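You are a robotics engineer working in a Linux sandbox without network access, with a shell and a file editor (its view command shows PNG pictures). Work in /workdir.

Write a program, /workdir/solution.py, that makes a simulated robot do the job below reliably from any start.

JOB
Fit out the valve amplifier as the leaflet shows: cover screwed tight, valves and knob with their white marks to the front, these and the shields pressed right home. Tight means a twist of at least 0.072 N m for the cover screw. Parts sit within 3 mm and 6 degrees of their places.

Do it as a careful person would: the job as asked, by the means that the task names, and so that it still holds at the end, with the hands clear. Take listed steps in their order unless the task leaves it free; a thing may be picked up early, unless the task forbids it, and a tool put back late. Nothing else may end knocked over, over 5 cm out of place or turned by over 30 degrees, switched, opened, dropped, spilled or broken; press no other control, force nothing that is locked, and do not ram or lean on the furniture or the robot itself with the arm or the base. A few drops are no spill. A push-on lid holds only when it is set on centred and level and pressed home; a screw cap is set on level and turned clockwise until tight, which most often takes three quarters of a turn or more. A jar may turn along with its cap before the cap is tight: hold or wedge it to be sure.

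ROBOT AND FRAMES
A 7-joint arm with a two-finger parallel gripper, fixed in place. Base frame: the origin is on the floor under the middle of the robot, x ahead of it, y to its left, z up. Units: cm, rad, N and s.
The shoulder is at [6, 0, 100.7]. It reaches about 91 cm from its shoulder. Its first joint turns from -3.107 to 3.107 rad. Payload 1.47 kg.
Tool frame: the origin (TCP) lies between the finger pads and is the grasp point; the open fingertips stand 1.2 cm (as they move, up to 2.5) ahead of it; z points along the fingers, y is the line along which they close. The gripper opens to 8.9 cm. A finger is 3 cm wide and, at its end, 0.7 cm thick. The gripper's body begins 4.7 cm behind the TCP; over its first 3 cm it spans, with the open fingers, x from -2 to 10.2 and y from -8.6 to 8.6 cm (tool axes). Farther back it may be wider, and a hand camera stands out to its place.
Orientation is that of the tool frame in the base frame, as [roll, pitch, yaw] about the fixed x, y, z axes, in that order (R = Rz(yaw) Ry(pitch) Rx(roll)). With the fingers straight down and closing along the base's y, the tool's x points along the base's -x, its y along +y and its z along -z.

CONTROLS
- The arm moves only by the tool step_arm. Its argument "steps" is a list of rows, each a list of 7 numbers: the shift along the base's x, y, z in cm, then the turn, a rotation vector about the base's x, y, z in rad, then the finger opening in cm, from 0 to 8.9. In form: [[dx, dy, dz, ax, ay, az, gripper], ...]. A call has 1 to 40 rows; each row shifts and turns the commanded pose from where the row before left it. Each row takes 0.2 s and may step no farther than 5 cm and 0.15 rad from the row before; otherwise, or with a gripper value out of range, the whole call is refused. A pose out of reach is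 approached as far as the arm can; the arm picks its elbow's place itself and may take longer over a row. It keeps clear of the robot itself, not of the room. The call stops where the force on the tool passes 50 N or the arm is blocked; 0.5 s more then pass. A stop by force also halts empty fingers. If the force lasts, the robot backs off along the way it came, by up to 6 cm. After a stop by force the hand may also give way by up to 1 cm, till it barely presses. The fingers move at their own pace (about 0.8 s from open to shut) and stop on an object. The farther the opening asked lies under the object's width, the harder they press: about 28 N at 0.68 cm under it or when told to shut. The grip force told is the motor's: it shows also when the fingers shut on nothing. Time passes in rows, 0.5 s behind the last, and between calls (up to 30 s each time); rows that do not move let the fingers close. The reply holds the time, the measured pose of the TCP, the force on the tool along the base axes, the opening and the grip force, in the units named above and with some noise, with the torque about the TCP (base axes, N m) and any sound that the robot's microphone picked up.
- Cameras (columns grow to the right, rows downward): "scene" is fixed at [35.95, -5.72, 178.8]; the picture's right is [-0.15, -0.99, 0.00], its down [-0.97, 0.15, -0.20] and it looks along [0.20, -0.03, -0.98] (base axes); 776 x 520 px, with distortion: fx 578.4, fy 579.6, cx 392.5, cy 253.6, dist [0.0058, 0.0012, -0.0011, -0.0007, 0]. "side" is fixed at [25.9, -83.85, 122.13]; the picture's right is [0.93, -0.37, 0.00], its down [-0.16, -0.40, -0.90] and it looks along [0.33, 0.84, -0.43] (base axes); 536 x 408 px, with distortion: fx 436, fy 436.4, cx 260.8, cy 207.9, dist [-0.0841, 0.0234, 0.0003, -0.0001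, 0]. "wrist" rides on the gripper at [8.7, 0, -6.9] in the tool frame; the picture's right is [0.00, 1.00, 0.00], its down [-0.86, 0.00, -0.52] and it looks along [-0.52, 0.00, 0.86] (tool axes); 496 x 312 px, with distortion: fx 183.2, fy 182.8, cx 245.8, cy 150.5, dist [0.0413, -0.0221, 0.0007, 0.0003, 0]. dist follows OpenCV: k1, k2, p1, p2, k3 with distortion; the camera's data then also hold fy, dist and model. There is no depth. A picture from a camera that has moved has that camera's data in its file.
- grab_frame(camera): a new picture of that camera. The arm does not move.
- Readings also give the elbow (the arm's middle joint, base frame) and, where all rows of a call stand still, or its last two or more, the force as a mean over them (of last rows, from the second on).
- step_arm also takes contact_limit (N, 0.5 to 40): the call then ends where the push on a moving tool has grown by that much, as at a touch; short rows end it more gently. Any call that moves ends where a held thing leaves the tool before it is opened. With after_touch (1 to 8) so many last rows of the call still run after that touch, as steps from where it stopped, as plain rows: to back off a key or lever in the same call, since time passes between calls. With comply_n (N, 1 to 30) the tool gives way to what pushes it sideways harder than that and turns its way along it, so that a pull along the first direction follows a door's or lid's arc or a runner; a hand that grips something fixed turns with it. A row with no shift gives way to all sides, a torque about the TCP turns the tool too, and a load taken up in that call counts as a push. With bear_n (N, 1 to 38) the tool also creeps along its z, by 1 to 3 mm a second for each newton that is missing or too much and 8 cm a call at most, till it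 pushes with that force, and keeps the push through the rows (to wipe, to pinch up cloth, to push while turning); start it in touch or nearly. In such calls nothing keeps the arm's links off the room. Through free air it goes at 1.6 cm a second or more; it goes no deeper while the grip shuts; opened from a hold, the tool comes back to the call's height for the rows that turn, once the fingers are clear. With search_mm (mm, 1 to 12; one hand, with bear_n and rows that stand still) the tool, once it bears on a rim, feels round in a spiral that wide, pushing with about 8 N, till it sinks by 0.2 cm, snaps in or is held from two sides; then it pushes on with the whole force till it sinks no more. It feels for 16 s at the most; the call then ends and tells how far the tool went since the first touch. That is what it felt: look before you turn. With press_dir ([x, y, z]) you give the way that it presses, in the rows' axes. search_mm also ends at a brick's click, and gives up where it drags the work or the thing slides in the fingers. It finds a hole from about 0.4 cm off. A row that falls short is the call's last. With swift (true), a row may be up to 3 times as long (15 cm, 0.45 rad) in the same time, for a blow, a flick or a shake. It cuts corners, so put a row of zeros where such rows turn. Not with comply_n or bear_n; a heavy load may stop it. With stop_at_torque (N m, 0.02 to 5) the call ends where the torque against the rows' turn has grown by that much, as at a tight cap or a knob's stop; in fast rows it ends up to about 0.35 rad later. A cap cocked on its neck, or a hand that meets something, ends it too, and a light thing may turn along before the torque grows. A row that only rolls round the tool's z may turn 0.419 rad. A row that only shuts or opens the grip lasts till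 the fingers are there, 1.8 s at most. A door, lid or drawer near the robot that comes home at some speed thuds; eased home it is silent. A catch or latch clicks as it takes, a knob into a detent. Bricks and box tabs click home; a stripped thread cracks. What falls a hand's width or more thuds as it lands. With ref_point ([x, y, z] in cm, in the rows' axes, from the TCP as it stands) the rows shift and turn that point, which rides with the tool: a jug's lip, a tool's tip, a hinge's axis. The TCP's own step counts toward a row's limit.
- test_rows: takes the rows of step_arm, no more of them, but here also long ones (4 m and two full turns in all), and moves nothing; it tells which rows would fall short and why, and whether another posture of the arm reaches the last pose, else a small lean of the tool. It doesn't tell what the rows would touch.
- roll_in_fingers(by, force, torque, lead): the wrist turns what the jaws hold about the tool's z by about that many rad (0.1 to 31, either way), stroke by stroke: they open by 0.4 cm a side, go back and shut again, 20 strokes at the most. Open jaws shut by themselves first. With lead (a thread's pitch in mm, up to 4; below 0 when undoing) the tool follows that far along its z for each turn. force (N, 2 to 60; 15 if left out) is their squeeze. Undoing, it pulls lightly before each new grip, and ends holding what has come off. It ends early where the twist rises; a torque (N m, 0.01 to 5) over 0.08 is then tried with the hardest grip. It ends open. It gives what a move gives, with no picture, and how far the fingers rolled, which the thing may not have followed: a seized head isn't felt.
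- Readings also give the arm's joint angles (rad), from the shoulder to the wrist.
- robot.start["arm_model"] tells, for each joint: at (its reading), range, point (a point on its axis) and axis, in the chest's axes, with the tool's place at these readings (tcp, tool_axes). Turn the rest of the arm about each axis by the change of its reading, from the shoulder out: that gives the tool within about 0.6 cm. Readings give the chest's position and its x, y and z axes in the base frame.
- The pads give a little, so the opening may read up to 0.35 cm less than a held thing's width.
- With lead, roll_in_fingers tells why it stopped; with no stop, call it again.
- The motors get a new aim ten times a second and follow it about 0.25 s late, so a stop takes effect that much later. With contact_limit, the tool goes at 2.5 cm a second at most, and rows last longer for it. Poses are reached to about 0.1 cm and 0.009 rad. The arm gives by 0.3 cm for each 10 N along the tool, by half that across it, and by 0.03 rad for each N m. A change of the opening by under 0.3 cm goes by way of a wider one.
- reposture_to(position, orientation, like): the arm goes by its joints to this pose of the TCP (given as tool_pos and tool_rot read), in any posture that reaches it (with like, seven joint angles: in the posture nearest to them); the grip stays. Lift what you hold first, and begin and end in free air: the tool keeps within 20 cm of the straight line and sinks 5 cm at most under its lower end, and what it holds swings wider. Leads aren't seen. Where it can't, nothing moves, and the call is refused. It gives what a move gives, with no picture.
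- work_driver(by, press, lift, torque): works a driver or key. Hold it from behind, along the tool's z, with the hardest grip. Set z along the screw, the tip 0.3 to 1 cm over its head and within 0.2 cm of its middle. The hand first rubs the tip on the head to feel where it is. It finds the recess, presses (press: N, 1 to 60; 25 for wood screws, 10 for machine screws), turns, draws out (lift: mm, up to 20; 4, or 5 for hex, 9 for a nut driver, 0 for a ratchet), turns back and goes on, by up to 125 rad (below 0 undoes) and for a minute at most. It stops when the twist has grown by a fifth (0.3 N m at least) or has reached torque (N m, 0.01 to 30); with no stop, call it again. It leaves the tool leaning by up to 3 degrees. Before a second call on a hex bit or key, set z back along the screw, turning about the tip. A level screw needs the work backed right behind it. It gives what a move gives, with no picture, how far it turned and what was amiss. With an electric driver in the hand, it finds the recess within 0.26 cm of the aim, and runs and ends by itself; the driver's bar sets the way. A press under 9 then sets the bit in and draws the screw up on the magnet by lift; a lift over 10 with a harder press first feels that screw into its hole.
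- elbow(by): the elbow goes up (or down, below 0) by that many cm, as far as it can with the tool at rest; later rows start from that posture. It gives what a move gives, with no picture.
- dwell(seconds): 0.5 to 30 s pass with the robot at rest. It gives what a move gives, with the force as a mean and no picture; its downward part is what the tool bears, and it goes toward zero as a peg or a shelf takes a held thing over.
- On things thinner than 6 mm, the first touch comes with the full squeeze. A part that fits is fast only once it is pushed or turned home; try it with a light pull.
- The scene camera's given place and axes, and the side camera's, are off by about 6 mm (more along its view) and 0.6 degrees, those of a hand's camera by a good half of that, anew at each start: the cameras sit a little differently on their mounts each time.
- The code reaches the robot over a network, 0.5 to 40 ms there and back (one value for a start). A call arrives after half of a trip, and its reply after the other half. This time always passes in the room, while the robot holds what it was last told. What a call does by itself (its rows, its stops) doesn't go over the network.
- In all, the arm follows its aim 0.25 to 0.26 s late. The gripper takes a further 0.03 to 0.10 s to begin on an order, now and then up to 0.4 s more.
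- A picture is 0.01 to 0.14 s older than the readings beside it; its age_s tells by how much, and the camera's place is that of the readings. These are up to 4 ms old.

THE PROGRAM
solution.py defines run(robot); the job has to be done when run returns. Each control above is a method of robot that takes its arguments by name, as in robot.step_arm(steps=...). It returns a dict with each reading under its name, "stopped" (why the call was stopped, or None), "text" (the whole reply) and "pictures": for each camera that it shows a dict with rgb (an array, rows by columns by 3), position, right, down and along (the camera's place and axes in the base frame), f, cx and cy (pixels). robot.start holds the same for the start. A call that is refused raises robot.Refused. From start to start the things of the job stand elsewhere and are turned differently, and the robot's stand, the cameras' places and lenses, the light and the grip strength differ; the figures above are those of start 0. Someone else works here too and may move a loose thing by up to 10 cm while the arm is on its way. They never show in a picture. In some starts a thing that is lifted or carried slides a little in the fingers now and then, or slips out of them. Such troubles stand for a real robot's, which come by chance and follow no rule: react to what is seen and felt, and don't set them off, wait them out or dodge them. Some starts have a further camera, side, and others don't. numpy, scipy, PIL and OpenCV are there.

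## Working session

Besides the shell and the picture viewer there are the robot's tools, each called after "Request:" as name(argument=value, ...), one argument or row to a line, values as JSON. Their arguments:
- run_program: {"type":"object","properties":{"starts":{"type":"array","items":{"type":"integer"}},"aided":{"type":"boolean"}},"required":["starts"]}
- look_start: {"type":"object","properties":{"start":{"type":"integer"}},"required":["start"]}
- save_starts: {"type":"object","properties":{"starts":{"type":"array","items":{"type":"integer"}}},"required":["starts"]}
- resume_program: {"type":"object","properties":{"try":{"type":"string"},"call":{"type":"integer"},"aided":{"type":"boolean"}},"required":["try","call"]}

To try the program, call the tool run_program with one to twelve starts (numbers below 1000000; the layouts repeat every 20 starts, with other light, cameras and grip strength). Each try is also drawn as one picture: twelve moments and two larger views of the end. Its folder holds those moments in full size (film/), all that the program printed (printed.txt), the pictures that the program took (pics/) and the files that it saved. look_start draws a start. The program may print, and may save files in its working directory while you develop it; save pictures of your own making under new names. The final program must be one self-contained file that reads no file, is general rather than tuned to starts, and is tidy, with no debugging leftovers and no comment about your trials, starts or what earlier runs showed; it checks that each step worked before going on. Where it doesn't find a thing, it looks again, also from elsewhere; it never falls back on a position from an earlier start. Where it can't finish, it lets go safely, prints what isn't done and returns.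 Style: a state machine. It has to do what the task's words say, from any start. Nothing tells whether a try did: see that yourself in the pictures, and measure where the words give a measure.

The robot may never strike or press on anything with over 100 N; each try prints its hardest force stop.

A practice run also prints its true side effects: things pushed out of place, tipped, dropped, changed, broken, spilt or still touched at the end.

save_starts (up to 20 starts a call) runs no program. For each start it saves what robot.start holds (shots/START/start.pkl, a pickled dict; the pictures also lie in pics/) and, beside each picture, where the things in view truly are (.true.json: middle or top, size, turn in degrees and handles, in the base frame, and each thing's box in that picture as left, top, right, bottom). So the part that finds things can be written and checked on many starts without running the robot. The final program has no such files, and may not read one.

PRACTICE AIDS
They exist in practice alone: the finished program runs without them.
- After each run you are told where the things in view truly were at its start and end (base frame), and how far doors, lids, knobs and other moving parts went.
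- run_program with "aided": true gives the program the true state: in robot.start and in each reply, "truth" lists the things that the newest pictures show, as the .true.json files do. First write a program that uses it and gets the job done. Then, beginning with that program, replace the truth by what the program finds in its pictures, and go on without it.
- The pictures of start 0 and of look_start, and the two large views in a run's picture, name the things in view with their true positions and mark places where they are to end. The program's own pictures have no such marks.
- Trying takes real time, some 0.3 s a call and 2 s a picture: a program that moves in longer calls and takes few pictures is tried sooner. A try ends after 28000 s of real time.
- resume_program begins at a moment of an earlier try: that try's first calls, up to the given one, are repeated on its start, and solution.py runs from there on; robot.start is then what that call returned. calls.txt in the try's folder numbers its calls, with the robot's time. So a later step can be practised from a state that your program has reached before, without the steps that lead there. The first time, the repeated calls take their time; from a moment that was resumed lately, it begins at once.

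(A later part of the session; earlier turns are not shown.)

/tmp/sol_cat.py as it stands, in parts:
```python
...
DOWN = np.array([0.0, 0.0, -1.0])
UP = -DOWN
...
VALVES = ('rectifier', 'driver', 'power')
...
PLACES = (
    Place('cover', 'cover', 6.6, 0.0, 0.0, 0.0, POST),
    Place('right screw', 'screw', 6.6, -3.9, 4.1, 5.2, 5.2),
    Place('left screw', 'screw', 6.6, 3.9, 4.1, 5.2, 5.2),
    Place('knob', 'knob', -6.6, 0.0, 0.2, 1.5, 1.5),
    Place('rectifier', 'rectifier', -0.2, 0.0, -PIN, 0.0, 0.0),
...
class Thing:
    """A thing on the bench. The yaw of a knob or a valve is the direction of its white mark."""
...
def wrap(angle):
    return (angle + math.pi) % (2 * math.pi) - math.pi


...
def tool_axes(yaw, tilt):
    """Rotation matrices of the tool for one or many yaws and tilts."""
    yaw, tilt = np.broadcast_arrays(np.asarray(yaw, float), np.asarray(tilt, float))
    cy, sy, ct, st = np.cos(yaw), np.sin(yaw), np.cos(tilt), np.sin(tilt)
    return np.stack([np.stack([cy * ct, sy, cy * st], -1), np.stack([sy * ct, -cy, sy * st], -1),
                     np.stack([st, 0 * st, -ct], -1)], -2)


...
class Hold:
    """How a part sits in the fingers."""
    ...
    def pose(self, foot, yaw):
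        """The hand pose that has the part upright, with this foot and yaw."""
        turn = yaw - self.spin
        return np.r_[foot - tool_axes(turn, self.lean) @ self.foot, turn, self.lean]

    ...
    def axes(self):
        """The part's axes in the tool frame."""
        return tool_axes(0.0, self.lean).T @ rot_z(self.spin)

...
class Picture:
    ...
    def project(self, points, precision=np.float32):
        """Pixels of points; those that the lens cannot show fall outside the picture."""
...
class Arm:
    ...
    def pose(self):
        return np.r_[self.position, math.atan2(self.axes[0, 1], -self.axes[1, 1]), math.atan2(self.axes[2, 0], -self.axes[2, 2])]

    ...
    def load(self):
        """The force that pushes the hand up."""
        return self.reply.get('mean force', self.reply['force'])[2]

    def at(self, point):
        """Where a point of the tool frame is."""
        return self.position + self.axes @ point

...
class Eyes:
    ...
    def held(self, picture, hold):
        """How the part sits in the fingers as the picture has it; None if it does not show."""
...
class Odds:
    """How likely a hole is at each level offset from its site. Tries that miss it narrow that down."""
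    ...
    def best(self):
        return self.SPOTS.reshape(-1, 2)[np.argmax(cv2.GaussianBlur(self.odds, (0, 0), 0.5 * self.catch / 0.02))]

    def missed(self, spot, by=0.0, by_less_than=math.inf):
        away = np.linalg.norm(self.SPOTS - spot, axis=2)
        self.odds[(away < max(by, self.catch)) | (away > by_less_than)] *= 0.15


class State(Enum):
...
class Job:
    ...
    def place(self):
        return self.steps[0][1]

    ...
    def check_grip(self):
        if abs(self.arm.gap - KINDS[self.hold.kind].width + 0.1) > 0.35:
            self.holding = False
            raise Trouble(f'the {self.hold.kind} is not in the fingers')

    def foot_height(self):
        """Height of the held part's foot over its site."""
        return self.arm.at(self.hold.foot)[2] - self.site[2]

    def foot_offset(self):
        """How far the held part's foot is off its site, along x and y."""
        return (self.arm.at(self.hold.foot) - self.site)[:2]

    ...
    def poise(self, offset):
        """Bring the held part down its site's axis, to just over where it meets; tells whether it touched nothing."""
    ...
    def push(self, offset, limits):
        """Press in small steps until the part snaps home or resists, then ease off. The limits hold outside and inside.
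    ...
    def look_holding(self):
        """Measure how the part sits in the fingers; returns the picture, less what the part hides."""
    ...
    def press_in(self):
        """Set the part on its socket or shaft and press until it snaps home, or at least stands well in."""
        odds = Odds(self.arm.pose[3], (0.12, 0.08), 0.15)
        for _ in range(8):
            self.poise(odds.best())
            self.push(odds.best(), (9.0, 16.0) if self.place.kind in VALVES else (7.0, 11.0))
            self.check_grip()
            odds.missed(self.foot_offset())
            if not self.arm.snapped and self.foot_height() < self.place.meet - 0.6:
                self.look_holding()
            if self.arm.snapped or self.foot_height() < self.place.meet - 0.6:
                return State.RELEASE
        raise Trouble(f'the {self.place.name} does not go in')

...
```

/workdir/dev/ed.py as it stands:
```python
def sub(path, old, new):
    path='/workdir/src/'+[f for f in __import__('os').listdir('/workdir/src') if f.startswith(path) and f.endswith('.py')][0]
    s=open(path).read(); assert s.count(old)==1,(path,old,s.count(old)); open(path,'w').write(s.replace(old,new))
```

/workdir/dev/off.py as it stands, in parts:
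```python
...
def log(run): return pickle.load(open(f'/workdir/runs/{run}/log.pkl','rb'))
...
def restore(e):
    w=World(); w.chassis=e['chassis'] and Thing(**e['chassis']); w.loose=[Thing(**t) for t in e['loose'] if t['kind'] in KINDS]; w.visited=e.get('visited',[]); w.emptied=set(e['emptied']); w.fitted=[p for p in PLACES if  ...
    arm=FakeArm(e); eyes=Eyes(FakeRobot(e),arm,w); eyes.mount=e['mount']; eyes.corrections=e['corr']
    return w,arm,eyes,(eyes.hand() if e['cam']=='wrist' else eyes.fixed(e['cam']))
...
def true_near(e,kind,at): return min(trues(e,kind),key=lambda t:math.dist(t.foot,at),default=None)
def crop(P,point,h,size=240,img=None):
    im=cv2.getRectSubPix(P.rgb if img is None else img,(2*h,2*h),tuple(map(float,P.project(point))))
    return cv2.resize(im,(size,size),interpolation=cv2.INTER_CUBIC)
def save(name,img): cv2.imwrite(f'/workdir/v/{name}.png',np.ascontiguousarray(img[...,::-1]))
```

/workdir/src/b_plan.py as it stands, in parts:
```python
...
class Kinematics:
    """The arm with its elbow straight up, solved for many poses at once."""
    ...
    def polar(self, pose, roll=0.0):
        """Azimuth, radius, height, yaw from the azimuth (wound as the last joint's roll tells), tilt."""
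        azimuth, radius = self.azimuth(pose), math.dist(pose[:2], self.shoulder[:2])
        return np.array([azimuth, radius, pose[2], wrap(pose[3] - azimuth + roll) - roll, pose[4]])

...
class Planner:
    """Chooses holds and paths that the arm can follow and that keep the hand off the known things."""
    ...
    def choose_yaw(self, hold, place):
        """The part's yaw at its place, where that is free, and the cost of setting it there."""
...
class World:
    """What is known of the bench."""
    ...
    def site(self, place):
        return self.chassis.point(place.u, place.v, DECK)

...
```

```bash
cd /workdir; awk '/#255 t=/{f=1} /#295 foot/{f=0} f' runs/038_start14/trace.txt | cut -c1-110; awk '/#384 t=/{f=1} /#408 foot/{f=0} f' runs/038_start14/trace.txt | cut -c1-110; grep -B4 "#255 t=\|#384 t=" runs/038_start14/trace.txt | grep hold
```

```text
#255 t=436.3 press_in left driver valve
      #256 foot [-0.05 -0.05  1.79] line [-0.1, -0.4, 0.1] Mz=0.02 gap=2.79 
      #260 foot [0.11 0.05 0.39] line [-0.4, 0.1, -0.1] Mz=0.02 gap=2.76 
      #262 foot [-0.04  0.05  0.26] nudge [0.25, -0.33, -0.42] Mz=-0.02 gap=2.76 
      #263 foot [-0.03 -0.    0.06] nudge [-0.27, 0.07, -0.32] Mz=0.01 gap=2.76 
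      #264 foot [-0.01  0.01 -0.04] nudge [-0.33, -0.39, -0.3] Mz=0.0 gap=2.76 
      #265 foot [-0.    0.01 -0.11] nudge [-0.34, 0.46, 0.19] Mz=-0.01 gap=2.76 
      #266 foot [-0.    0.02 -0.12] nudge [-0.49, 0.33, 2.25] Mz=0.0 gap=2.76 
      #267 foot [-0.01  0.02 -0.13] nudge [-1.67, 0.07, 5.15] Mz=0.07 gap=2.76 
      #268 foot [-0.    0.03 -0.13] nudge [-2.87, 0.3, 7.64] Mz=0.05 gap=2.76 
      #269 foot [-0.01  0.02 -0.15] nudge [-2.8, 0.56, 8.86] Mz=0.1 gap=2.76 
      #270 foot [-0.    0.03 -0.15] nudge [-2.75, 0.18, 10.8] Mz=0.11 gap=2.76 
      #271 foot [ 0.01  0.03 -0.15] nudge [0.99, 0.12, 3.51] Mz=0.07 gap=2.76 
      #272 foot [-0.19 -0.06  0.19] line [0.2, 1.0, 0.0] Mz=0.0 gap=2.76 
      #273 foot [-0.02 -0.05  0.44] line [0.1, -0.2, -0.4] Mz=0.0 gap=2.76 
      #276 foot [-0.09 -0.04  0.32] nudge [-0.05, 0.12, -0.29] Mz=-0.01 gap=2.76 
      #277 foot [-0.08 -0.02  0.2 ] nudge [-0.27, -0.26, -0.13] Mz=-0.01 gap=2.76 
      #278 foot [-0.17 -0.11 -0.  ] nudge [0.04, -0.18, 0.33] Mz=0.03 gap=2.76 
      #279 foot [-0.16 -0.1  -0.01] nudge [-0.72, 0.14, 2.61] Mz=0.02 gap=2.76 
      #280 foot [-0.04 -0.01 -0.1 ] nudge [1.1, 1.1, 2.94] Mz=0.05 gap=2.76 
      #281 foot [-0.02  0.01 -0.14] nudge [0.88, 1.9, 3.08] Mz=0.01 gap=2.76 
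      #282 foot [-0.01  0.03 -0.16] nudge [-1.08, 1.41, 6.11] Mz=0.05 gap=2.76 
      #283 foot [-0.01  0.01 -0.16] nudge [-0.22, 0.41, 6.32] Mz=0.06 gap=2.76 
      #284 foot [-0.01  0.02 -0.17] nudge [-1.91, -0.25, 8.84] Mz=0.08 gap=2.76 
      #285 foot [-0.    0.01 -0.18] nudge [-2.29, 0.03, 10.95] Mz=0.09 gap=2.76 
      #286 foot [ 0.    0.03 -0.16] nudge [0.57, -0.24, 4.47] Mz=0.06 gap=2.76 
      #287 foot [-0.26 -0.04  0.13] line [0.1, -0.5, 0.3] Mz=0.01 gap=2.76 
      #288 foot [-0.09 -0.08  0.42] line [0.2, -0.2, -0.2] Mz=0.06 gap=2.76 
      #294 foot [-0.21 -0.07  0.33] nudge [0.09, -0.24, -0.43] Mz=0.03 gap=2.76 
#384 t=573.6 press_in left driver valve
      #385 foot [0.06 0.05 1.84] line [0.6, -0.5, 0.8] Mz=-0.01 gap=2.76 
      #388 foot [-0.01 -0.04  0.3 ] line [0.4, 0.3, -0.2] Mz=0.0 gap=2.76 
      #389 foot [ 0.03 -0.06  0.21] nudge [0.11, 0.17, -0.25] Mz=0.0 gap=2.76 
      #390 foot [-0.03 -0.    0.06] nudge [-0.4, -0.08, -0.1] Mz=-0.01 gap=2.76 
      #391 foot [ 0.04 -0.04 -0.03] nudge [-0.01, 0.03, -0.67] Mz=0.01 gap=2.76 
      #392 foot [-0.03 -0.   -0.17] nudge [0.01, 0.04, -0.12] Mz=-0.03 gap=2.76 
      #393 foot [ 0.04  0.02 -0.2 ] nudge [-0.3, 1.04, 0.01] Mz=-0.05 gap=2.76 
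      #394 foot [ 0.03  0.05 -0.28] nudge [-0.02, 0.54, 0.45] Mz=-0.01 gap=2.76 
      #395 foot [ 0.04  0.06 -0.3 ] nudge [0.03, 1.47, 3.68] Mz=0.07 gap=2.76 
      #396 foot [ 0.03  0.07 -0.44] nudge [-1.29, 0.63, 4.43] Mz=0.14 gap=2.76 
      #397 foot [ 0.05  0.06 -0.49] nudge [-0.98, 0.71, 3.48] Mz=0.01 gap=2.76 
      #398 foot [ 0.06  0.05 -0.66] nudge [-0.56, 0.54, 3.11] Mz=0.01 gap=2.76 
      #399 foot [ 0.05  0.05 -0.79] nudge [-0.45, 1.16, 3.12] Mz=0.01 gap=2.76 
      #400 foot [ 0.03  0.06 -0.84] nudge [-0.63, -0.43, 3.5] Mz=0.05 gap=2.76 
      #401 foot [ 0.04  0.06 -0.89] nudge [-0.36, 0.52, 5.13] Mz=-0.12 gap=2.76 
      #402 foot [ 0.04  0.06 -0.95] nudge [-1.24, 0.17, 6.3] Mz=-0.04 gap=2.76 
      #403 foot [ 0.04  0.07 -0.99] nudge [-1.53, 0.73, 7.79] Mz=0.0 gap=2.76 
      #404 foot [ 0.05  0.06 -1.01] nudge [-1.36, 0.15, 8.15] Mz=-0.02 gap=2.76 
      #405 foot [ 0.04  0.07 -1.05] nudge [-1.09, -0.31, 10.05] Mz=0.01 gap=2.76 
      #406 foot [ 0.05  0.08 -1.08] nudge [-1.36, -0.79, 9.98] Mz=0.01 gap=2.76 
      #407 foot [ 0.06  0.08 -1.13] nudge [-2.02, -0.42, 11.86] Mz=0.0 gap=2.76 
   hold [ 0.73 -0.    6.61] lean -7.4 spin -18.3
   hold [ 0.66 -0.    6.64] lean -6.7 spin -22.1
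```

```bash
cd /workdir; cat > /tmp/v.py <<'E'
exec(open('dev/off.py').read())
D=log('038_start7'); ims=[]
for e in D['log']:
    if e['step'] and e['step'][1]=='left power valve' and e['state'] in('grasp','carry','recover'):
        w,arm,eyes,P=restore(e); h=Hold(**e['hold']); s=eyes.held(P,h); t=true_near(e,'power',arm.position)
        A=arm.axes@s.axes(); print(e['n'],e['state'],h.foot,round(math.degrees(h.spin),1),'->',s.foot,round(math.degrees(s.spin),1),'true spin',round(math.degrees(wrap(t.yaw-arm.pose[3])),1))
        ims.append(crop(P,arm.at(s.foot)+A[:,2]*3,40,300))
save('pics',(255*(np.hstack(ims[:4])/255.)**0.7).astype(np.uint8))
E
python3 /tmp/v.py
```

```text
413 grasp [1.02 0.   9.07] -30.0 -> [ 1.02 -0.    9.07] -31.3 true spin -31.0
416 carry [1.02 0.   9.07] -30.0 -> [ 0.45 -0.    9.91] -30.0 true spin -27.1
418 carry [ 0.45 -0.    9.91] -30.0 -> [ 1.25 -0.   10.76] -18.5 true spin -26.6
420 carry [ 1.25 -0.   10.76] -18.5 -> [ 1.23  0.   10.88] -19.6 true spin -27.0
550 recover [ 1.23  0.   10.88] -19.6 -> [ 1.6   0.   10.78] -22.2 true spin -26.8
552 carry [ 1.6   0.   10.78] -22.2 -> [ 1.66  0.   10.77] -21.4 true spin -26.5
686 recover [ 1.66  0.   10.77] -21.4 -> [ 1.67  0.   10.71] -23.0 true spin -26.9
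688 carry [ 1.67  0.   10.71] -23.0 -> [ 1.73  0.   10.71] -24.0 true spin -27.3
```

View /workdir/v/pics.png

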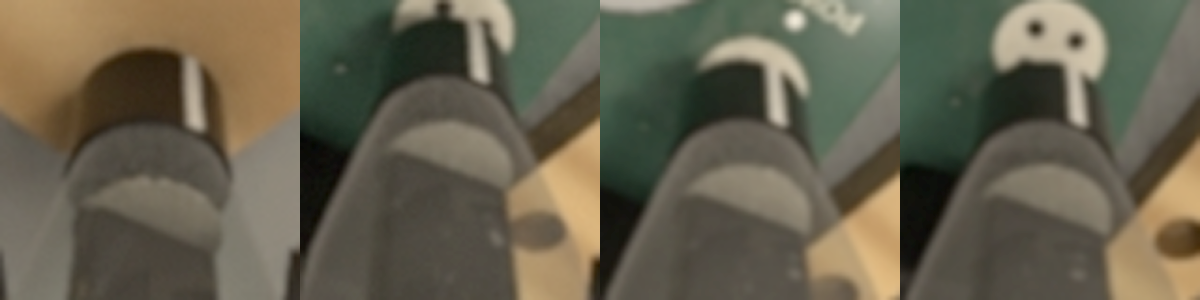

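```bash
cd /workdir; python3 - <<'E'
exec(open('dev/ed.py').read())
sub('f','''        odds = Odds(self.arm.pose[3], (0.12, 0.08), 0.15)
        for _ in range(8):
            self.poise(odds.best())
            self.push(odds.best(), (9.0, 16.0) if self.place.kind in VALVES else (7.0, 11.0))
            self.check_grip()
            odds.missed(self.foot_offset())
            if not self.arm.snapped and self.foot_height() < self.place.meet - 0.6:
                self.look_holding()
            if self.arm.snapped or self.foot_height() < self.place.meet - 0.6:
                return State.RELEASE
''','''        odds, yaw, keyed = Odds(self.arm.pose[3], (0.12, 0.08), 0.15), self.yaw, self.place.kind in VALVES
        for twist in (0.0, 0.09, -0.09, 0.0, 0.0, 0.0, 0.16, -0.16):
            self.yaw = yaw + twist * keyed
            spot = odds.best() if self.yaw == yaw else np.zeros(2)
            self.poise(spot)
            self.push(spot, (9.0, 16.0) if keyed else (7.0, 11.0))
            self.check_grip()
            if self.yaw == yaw:
                odds.missed(self.foot_offset())
            if not self.arm.snapped:
                self.look_holding()
            if self.arm.snapped or self.foot_height() < self.place.meet - 0.6:
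                return State.RELEASE
''')
E
cat > /tmp/v.py <<'E'
exec(open('dev/off.py').read())
ims=[]
for run,name,h in (('038_start100','cover screw',2.2),('035_start3','valve shield',6),('036_start12','volume knob',3)):
    D=log(run); got=[]
    for e in D['log']:
        for x in e['truth']:
            if x['name']==name and x.get('tilt',0)>45:
                w,arm,eyes,P=restore(e); d=math.dist(P.place,x['centre']); px=P.project(x['centre'])
                if 10<px[0]<P.rgb.shape[1]-10 and 10<px[1]<P.rgb.shape[0]-10:
                    got.append((d/P.focal[0],e['n'],crop(P,np.array(x['centre']),max(8,round(h*P.focal[0]/d)),200),x))
    got.sort(key=lambda g:g[0]); got=got[::max(1,len(got)//6)][:6]; print(run,[(g[1],round(1/g[0],1)) for g in got],got[0][3])
    ims.append(np.hstack([g[2] for g in got]+[0*got[0][2]]*(6-len(got))))
save('pics',(255*(np.vstack(ims)/255.)**0.7).astype(np.uint8))
E
python3 /tmp/v.py
```

```text
038_start100 [(75, np.float64(9.8)), (71, np.float64(7.9)), (69, np.float64(6.3)), (87, np.float64(5.2)), (78, np.float64(5.2)), (67, np.float64(4.2))] {'name': 'cover screw', 'centre': [56.3, -37.2, 73.3], 'size': [0.9, 0.9, 2.0], 'yaw': -103.0, 'tilt': 80, 'foot_top_z': [72.7, 74.0]}
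035_start3 [(369, np.float64(7.9)), (406, np.float64(5.6)), (417, np.float64(5.0)), (477, np.float64(4.4)), (353, np.float64(3.8)), (451, np.float64(3.4))] {'name': 'valve shield', 'centre': [54.0, -27.0, 75.1], 'size': [4.2, 4.2, 8.1], 'yaw': 7.0, 'tilt': 90, 'foot_top_z': [72.6, 77.6]}
036_start12 [(362, np.float64(4.7)), (393, np.float64(4.7)), (374, np.float64(4.3)), (368, np.float64(4.2)), (405, np.float64(4.0)), (377, np.float64(3.7))] {'name': 'volume knob', 'centre': [65.4, -24.4, 73.9], 'size': [2.8, 2.8, 1.8], 'yaw': 92.0, 'tilt': 180, 'foot_top_z': [73.0, 74.8]}
```

View /workdir/v/pics.png

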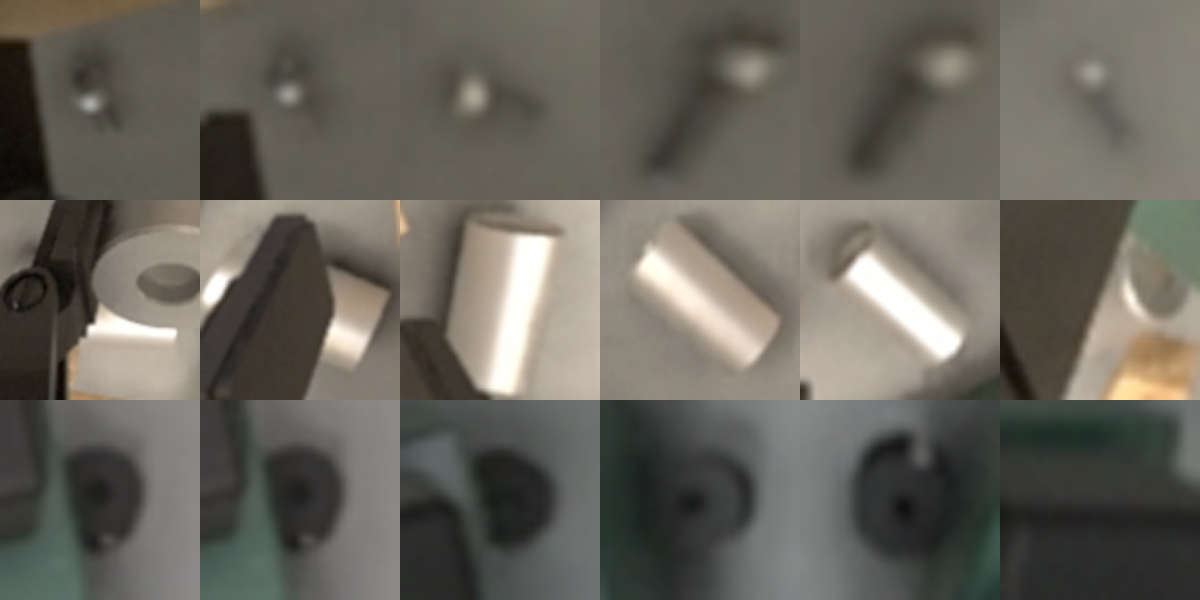

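```bash
cd /workdir; cat > dev/t_lean.py <<'E'
exec(open('dev/off.py').read())
runs={}
for run in sorted(os.listdir('runs')):
    if run[:3] in('035','036','038'): runs[int(run.split('start')[1])%20]=run
out={}
for k,run in sorted(runs.items()):
    D=log(run); kin=Kinematics(D['start']); S={}
    for e in D['log']:
        if e['state']=='approach': S[e['step'][1]]={kk:v for kk,v in e.items() if kk not in('pic','truth')}
    out[k]=(run,{kk:v for kk,v in D['start'].items() if kk not in('pictures','truth')},S)
pickle.dump(out,open('dev/worlds.pkl','wb'))
E
python3 dev/t_lean.py; cat >> dev/off.py <<'E'
def world_of(e):
    w=World(); w.chassis=Thing(**e['chassis']); w.loose=[Thing(**t) for t in e['loose']]; w.visited=list(e['visited']); w.emptied=set(e['emptied']); w.fitted=[p for p in PLACES if p.name in e['fitted']]
    return w
E
cat > /tmp/v.py <<'E'
exec(open('dev/off.py').read())
W=pickle.load(open('dev/worlds.pkl','rb'))
for k,(run,st,S) in W.items():
    kin=Kinematics(st); out=f'{k:2d} '
    for name,leans in (('right screw',(80,)),('left screw',(80,)),('right shield',(-35,55,70,90)),('left shield',(-35,55,70,90))):
        if name not in S: continue
        w=world_of(S[name]); pl=Planner(kin,w); place=[p for p in PLACES if p.name==name][0]; out+=f' | {name[0]}{name.split()[1][:2]}'
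        for lean in np.radians(leans):
            inward=tool_axes(0.,lean).T
            h=Hold('screw',np.array([-1.1,0,2.13])+inward@DOWN*1.85,lean,math.pi) if 'screw' in name else Hold('shield',inward@DOWN*6.6,lean,math.pi)
            yaw,c=pl.choose_yaw(h,place); pose=h.pose(w.site(place)+UP*place.home,yaw)
            out+=f' {c:.1f}({kin.polar(pose)[3]:+.1f})' if np.isfinite(c) else '  ---     '
    print(out, 'r=%.0f'%kin.polar(pose)[1])
E
python3 /tmp/v.py
```

```text
 0  | rsc 1.7(+1.3) r=55
 1  | rsc 2.9(+1.1) | lsc 1.7(-2.3) | rsh 0.0(-0.9) 0.4(+1.2) 1.7(+1.5)  ---      | lsh 0.0(+0.8) 0.2(-1.3) 1.5(-1.6)  ---      r=33
 2  | rsc 2.9(+1.0) | lsc 2.7(-1.0) | rsh 0.1(-1.0) 0.1(+1.3) 0.1(+1.3) 0.9(+1.8) | lsh 0.0(+0.8) 0.1(-1.3) 0.1(-1.6) 0.1(-1.6) r=54
 3  | rsc 1.9(+1.2) | lsc 2.3(-1.1) | rsh 0.0(-0.8) 0.1(+1.3) 0.4(+1.5) 0.9(+2.1) | lsh 0.0(+1.0) 0.1(-1.1) 0.5(-1.7) 1.1(-1.7) r=42
 4  | rsc 1.8(+1.3) | lsc 3.0(-1.0) | rsh 0.0(-0.7) 0.1(+1.4) 0.1(+1.6) 0.8(+1.4) | lsh 0.1(+1.1) 0.1(-1.3) 0.2(-1.5) 1.3(-1.3) r=47
 5  | rsc 1.9(+1.2) | lsc 2.3(-1.1) | rsh 0.0(-0.8) 0.1(+1.3) 0.4(+1.5) 0.9(+2.1) | lsh 0.0(+1.0) 0.1(-1.1) 0.5(-1.7) 1.1(-1.7) r=42
 6  | rsc 1.7(+1.2) | lsc 1.0(-2.2) | rsh 0.0(-0.5) 0.1(+1.1) 0.9(+1.6) 2.0(+1.6) | lsh 0.1(+1.2) 0.3(-1.4) 1.6(-1.6)  ---      r=32
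 7  | rsc 2.1(+1.1) | lsc 4.8(+1.0) | rsh 0.0(-0.9) 0.1(+1.2) 0.1(+1.5) 3.8(+1.8) | lsh 0.1(+1.2) 0.1(-1.4) 0.1(-1.4) 0.3(-1.4) r=53
 8  | rsc 2.1(+1.2) | lsc 2.6(-1.1) | rsh 0.0(-0.9) 0.1(+1.2) 0.1(+1.5) 1.9(+1.0) | lsh 0.0(+1.0) 0.1(-1.4) 0.1(-1.4) 0.4(-1.4) r=52
 9  | rsc 1.9(+1.2) | lsc 3.6(-1.0) | rsh 0.0(-0.8) 0.1(+1.3) 0.1(+1.6) 1.6(+1.1) | lsh 0.1(+1.1) 0.1(-1.3) 0.2(-1.6) 0.5(-1.6) r=48
10  | rsc 1.9(+1.3) | lsc 3.0(-1.0) | rsh 0.0(-0.8) 0.1(+1.3) 0.1(+1.3) 0.8(+1.3) | lsh 0.1(+1.1) 0.1(-1.3) 0.1(-1.5) 0.2(-1.5) r=52
11  | rsc 2.2(-1.2) | lsc 1.7(+2.2) | rsh 0.1(+1.4) 0.1(-1.2) 0.1(-1.4) 0.8(-1.4) | lsh 0.1(-1.2) 0.1(+1.1) 0.1(+1.4) 0.7(+1.7) r=61
12  | rsc 1.8(+1.3) | lsc 3.6(+1.1) | rsh 0.0(-0.7) 0.1(+1.4) 0.1(+1.6) 1.6(+2.1) | lsh 0.1(+1.1) 0.1(-1.3) 0.2(-1.5) 1.3(-1.3) r=47
13  | rsc 2.3(+1.2) | lsc 2.2(-2.2) | rsh 0.0(-0.8) 0.2(+1.3) 1.3(+1.6)  ---      | lsh 0.0(+0.9) 0.2(-1.2) 1.3(-1.4)  ---      r=34
14  | rsc 1.7(+1.3) | lsc 2.9(-1.0) | rsh 0.0(-0.7) 0.1(+1.4) 0.3(+1.7) 1.6(+1.4) | lsh 0.1(+1.1) 0.1(-1.3) 0.5(-1.5) 1.3(-1.8) r=42
15  | rsc 2.0(+1.2) | lsc 2.2(-2.1) | rsh 0.0(-0.8) 0.1(+1.3) 0.8(+1.6) 1.7(+2.1) | lsh 0.0(+0.9) 0.1(-1.2) 1.0(-1.7) 2.0(-1.7) r=37
16  | rsc 2.4(+1.1) | lsc 2.1(-1.2) | rsh 0.0(-0.9) 0.1(+1.1) 0.2(+1.7) 2.5(+1.1) | lsh 0.0(+0.9) 0.1(-1.2) 0.1(-1.8) 0.6(-1.5) r=48
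17  | rsc 2.1(+1.2) | lsc 2.5(-1.1) | rsh 0.0(-0.9) 0.1(+1.2) 0.1(+1.5) 1.9(+1.0) | lsh 0.0(+1.0) 0.1(-1.4) 0.1(-1.4) 0.4(-1.4) r=52
18  | rsc 2.3(+1.1) | lsc 4.7(+1.0) | rsh 0.0(-0.9) 0.1(+1.2) 0.2(+1.7) 0.6(+1.9) | lsh 0.0(+0.9) 0.1(-1.2) 0.1(-1.8) 0.6(-1.5) r=48
19  | rsc 2.3(+1.1) | lsc 2.0(-1.2) | rsh 0.0(-0.9) 0.1(+1.2) 1.0(+1.7) 2.1(+2.0) | lsh 0.0(+0.8) 0.1(-1.3) 0.9(-1.5) 2.0(-1.8) r=38
```

```bash
cd /workdir && wc -l src/* && cat src/a_head.py && cat dev/mk.sh
```

```text
   216 src/a_head.py
   382 src/b_plan.py
   237 src/c_see.py
   258 src/d_fit.py
   253 src/e_arm.py
   582 src/f_job.py
  1928 total
"""Fit out the valve amplifier: cover, two screws, knob, rectifier, driver valves, shields, power valves.

Units are cm, rad and N, in the robot's base frame. A hand pose is (x, y, z, yaw, tilt): the hand's camera
stands out toward yaw, and a positive tilt swings the fingers toward the camera's side. The chassis frame
has u toward its back and v toward its left; its front is -u.
"""
import itertools
import math
from dataclasses import dataclass, replace
from enum import Enum, auto

import cv2
import numpy as np
from scipy.optimize import least_squares
from scipy.spatial.transform import Rotation

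# ---------------------------------------------------------------------------------------------------- the kit

BENCH_Z = 73.0          # nominal height of the bench; the chassis fit measures it
DECK = 5.8              # top of the chassis over the bench
POST = 5.0              # top of the cover's posts over the deck
PIN = 1.5               # length of a valve's pins
SCREW_TWIST = 0.1       # N m at which the screwdriver is stopped, well over the 0.072 that counts as tight
GIVE = 0.03             # cm that the arm gives for each N along the tool
DOWN = np.array([0.0, 0.0, -1.0])
UP = -DOWN


@dataclass(frozen=True)
class Kind:
    """Shape of a thing: an upright box with rounded corners, which is a cylinder when half is (0, 0)."""
    half: tuple
    radius: float
    height: float
    grip_at: float = 0.0    # height of the TCP over the thing's foot while it is held

    @property
    def width(self):
        return 2 * (self.half[1] + self.radius)


KINDS = {
    'chassis': Kind((10.0, 15.0), 0.0, DECK),
    'rack': Kind((10.5, 6.0), 0.0, 2.6),
    'block': Kind((3.6, 1.8), 0.0, 2.4),
    'stand': Kind((5.25, 3.5), 0.2, 7.0),
    'other stand': Kind((5.25, 3.5), 0.2, 7.0),
    'tool': Kind((1.7, 1.7), 0.4, 22.0, 18.4),      # the blue electric screwdriver that the leaflet shows
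    'other tool': Kind((1.7, 1.7), 0.6, 22.0),      # the yellow one of the kit next door
    'cover': Kind((5.0, 2.8), 0.0, 5.2, 4.2),
    'screw': Kind((0.0, 0.0), 0.45, 2.0, 4.0),
    'knob': Kind((0.0, 0.0), 1.4, 1.8, 2.85),
    'rectifier': Kind((0.0, 0.0), 1.8, 10.9, 8.2),
    'driver': Kind((0.0, 0.0), 1.5, 9.0, 6.6),
    'shield': Kind((0.0, 0.0), 2.1, 8.1, 7.0),
    'power': Kind((0.0, 0.0), 2.3, 12.7, 9.2),
}
VALVES = ('rectifier', 'driver', 'power')
MARKED = VALVES + ('knob',)
# What a holder is stocked with: kind, u, v and height of its foot in the holder's frame.
HOLES = {'rack': (('rectifier', 4.0, -3.6, 1.1), ('driver', -4.0, -3.6, 1.1), ('driver', -8.0, 3.6, 1.1),
                  ('power', 0.0, 3.6, 1.1), ('power', 8.0, 3.6, 1.1)),
         'block': (('screw', -1.8, 0.0, 1.6), ('screw', 1.8, 0.0, 1.6)),
         'stand': (('tool', 0.0, 0.0, 0.6),), 'other stand': (('other tool', 0.0, 0.0, 0.6),)}
HOLDER = {kind: holder for holder, holes in HOLES.items() for kind, *_ in holes}
SUNK = {kind: KINDS[holder].height - foot for holder, holes in HOLES.items() for kind, _, _, foot in holes}
# What stands on the bare chassis: u, v, half sizes, radius, height over the deck.
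FIXTURES = ((6.6, 11.8, 3.0, 3.0, 0.0, 5.2), (6.6, -11.8, 3.0, 3.0, 0.0, 5.2), (6.6, 0.0, 2.4, 4.5, 0.0, POST),
            (-6.0, 6.8, 0.0, 0.0, 1.9, 1.3), (-6.0, -6.8, 0.0, 0.0, 1.9, 1.3), (-6.6, 0.0, 0.0, 0.0, 0.3, 1.5))


@dataclass(frozen=True)
class Place:
    """Where a part belongs. Heights are those of the part's foot over the deck."""
    name: str
    kind: str
    u: float
    v: float
    home: float             # when it is fitted
    meet: float             # where it first meets its counterpart
    clear: float            # where it passes over all that stands at the place

    @property
    def turn(self):
        """Yaw of the fitted part in the chassis frame; None where any will do."""
        return math.pi if self.kind in MARKED else math.pi / 2 if self.kind == 'cover' else None


PLACES = (
    Place('cover', 'cover', 6.6, 0.0, 0.0, 0.0, POST),
    Place('right screw', 'screw', 6.6, -3.9, 4.1, 5.2, 5.2),
    Place('left screw', 'screw', 6.6, 3.9, 4.1, 5.2, 5.2),
    Place('knob', 'knob', -6.6, 0.0, 0.2, 1.5, 1.5),
    Place('rectifier', 'rectifier', -0.2, 0.0, -PIN, 0.0, 0.0),
    Place('right driver valve', 'driver', -6.0, -6.8, -PIN, 0.0, 1.3),
    Place('left driver valve', 'driver', -6.0, 6.8, -PIN, 0.0, 1.3),
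    Place('right shield', 'shield', -6.0, -6.8, 0.0, 1.3, 7.6),
    Place('left shield', 'shield', -6.0, 6.8, 0.0, 1.3, 7.6),
    Place('right power valve', 'power', -0.4, -11.8, -PIN, 0.0, 0.0),
    Place('left power valve', 'power', -0.4, 11.8, -PIN, 0.0, 0.0),
)
# Where the screwdriver's tip works.
HEADS = tuple(replace(place, kind='tool', home=5.42, meet=5.92, clear=6.1) for place in PLACES if place.kind == 'screw')


def way_back(name, kind):
    """The place of a part that goes back to where it stood; heights count from its foot there."""
    return Place(name, kind, 0.0, 0.0, 0.0, SUNK.get(kind, 0.0), SUNK.get(kind, 0.0))


STEPS = (*(('fit', place) for place in PLACES[:3]), *(('tighten', head) for head in HEADS),
         ('put back', way_back('screwdriver', 'tool')), *(('fit', place) for place in PLACES[3:]))


@dataclass(eq=False)
class Thing:
    """A thing on the bench. The yaw of a knob or a valve is the direction of its white mark."""
    kind: str
    foot: np.ndarray
    yaw: float = 0.0
    score: float = 0.0
    hole: tuple = None      # the holder's kind and the hole's number, for what stands in a holder

    def is_like(self, other):
        return other is not None and self.kind == other.kind and math.dist(self.foot, other.foot) < 1.7

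    def point(self, u, v, w=0.0):
        return self.foot + rot_z(self.yaw) @ [u, v, w]

    def prism(self):
        shape = KINDS[self.kind]
        return (*self.foot[:2], self.yaw, *shape.half, shape.radius, self.foot[2] + shape.height)


class Trouble(Exception):
    """A step did not work; the state machine decides what follows."""


# --------------------------------------------------------------------------------------------------- geometry

def wrap(angle):
    return (angle + math.pi) % (2 * math.pi) - math.pi


def unit(v):
    return v / np.maximum(np.linalg.norm(v, axis=-1, keepdims=True), 1e-9)


def rot_z(angle):
    c, s = math.cos(angle), math.sin(angle)
    return np.array([[c, -s, 0.0], [s, c, 0.0], [0.0, 0.0, 1.0]])


def tool_axes(yaw, tilt):
    """Rotation matrices of the tool for one or many yaws and tilts."""
    yaw, tilt = np.broadcast_arrays(np.asarray(yaw, float), np.asarray(tilt, float))
    cy, sy, ct, st = np.cos(yaw), np.sin(yaw), np.cos(tilt), np.sin(tilt)
    return np.stack([np.stack([cy * ct, sy, cy * st], -1), np.stack([sy * ct, -cy, sy * st], -1),
                     np.stack([st, 0 * st, -ct], -1)], -2)


def shifted(pose, shift):
    return np.r_[pose[:3] + shift, pose[3:]]


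@dataclass
class Hold:
    """How a part sits in the fingers."""
    kind: str
    foot: np.ndarray        # the part's foot in the tool frame
    lean: float             # the tool's tilt at which the part is upright
    spin: float             # the part's yaw less the tool's

    @classmethod
    def planned(cls, kind, lean, spin, aside=0.0, higher=0.0):
        """The hold that keeps the fingertips' lower corner off whatever the part stands on."""
        shape, inward = KINDS[kind], tool_axes(0.0, lean).T
        if kind == 'screw':
            return cls(kind, np.array([-0.7 * np.sign(lean), 0.0, 2.5]) + inward @ DOWN * 1.5, lean, spin)
        if kind == 'knob':
            rise = 0.35 + higher + abs(math.sin(lean)) * (1.5 + aside * np.sign(lean))
            return cls(kind, np.array([aside, 0.0, 2.5]) + inward @ DOWN * rise, lean, spin)
        return cls(kind, inward @ [aside, 0.0, -shape.grip_at - higher], lean, spin)

    def pose(self, foot, yaw):
        """The hand pose that has the part upright, with this foot and yaw."""
        turn = yaw - self.spin
        return np.r_[foot - tool_axes(turn, self.lean) @ self.foot, turn, self.lean]

    def moved(self, before, after):
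        """This hold, shifted and tilted as the one before is into the one after."""
        return replace(self, foot=self.foot + after.foot - before.foot, lean=self.lean + after.lean - before.lean)

    def top(self):
        """The middle of the part's top in the tool frame."""
        return self.foot + self.axes()[:, 2] * KINDS[self.kind].height

    def bite(self):
        """How much of the part's height lies between the pads."""
        return KINDS[self.kind].height - (self.foot[2] - 2.5) / math.cos(self.lean)

    def axes(self):
        """The part's axes in the tool frame."""
        return tool_axes(0.0, self.lean).T @ rot_z(self.spin)

    def spheres(self):
        shape = KINDS[self.kind]
        if self.kind == 'cover':
            own = [(x, y, 1.4, 1.8) for x in (-3.7, -1.2, 1.2, 3.7) for y in (-1.5, 1.5)]
        elif self.kind == 'tool':
            own = [(0.0, 0.0, z, 0.5) for z in (0.5, 2.0, 4.0, 6.0)] + [(0.0, 0.0, z, 2.6) for z in (10.0, 13.0, 16.0, 19.0, 20.5)]
        else:
            r = min(shape.radius, 1.2)
            own = [(0.0, 0.0, r, r)] + [(0.0, 0.0, z, shape.radius) for z in np.arange(3.0, shape.height - 1, 2.0)]
        own = np.array(own)
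        return np.c_[own[:, :3] @ self.axes().T + self.foot, own[:, 3]]
#!/bin/bash
# mk.sh final | mk.sh "TIGHTEN=False; ..."
cd /workdir
if [ "$1" = final ]; then cat src/[a-z]_*.py > solution.py
else (cat src/[a-z]_*.py dev/tail.py; echo "$1") > solution.py; fi
python3 -m py_compile solution.py && wc -l solution.py
```

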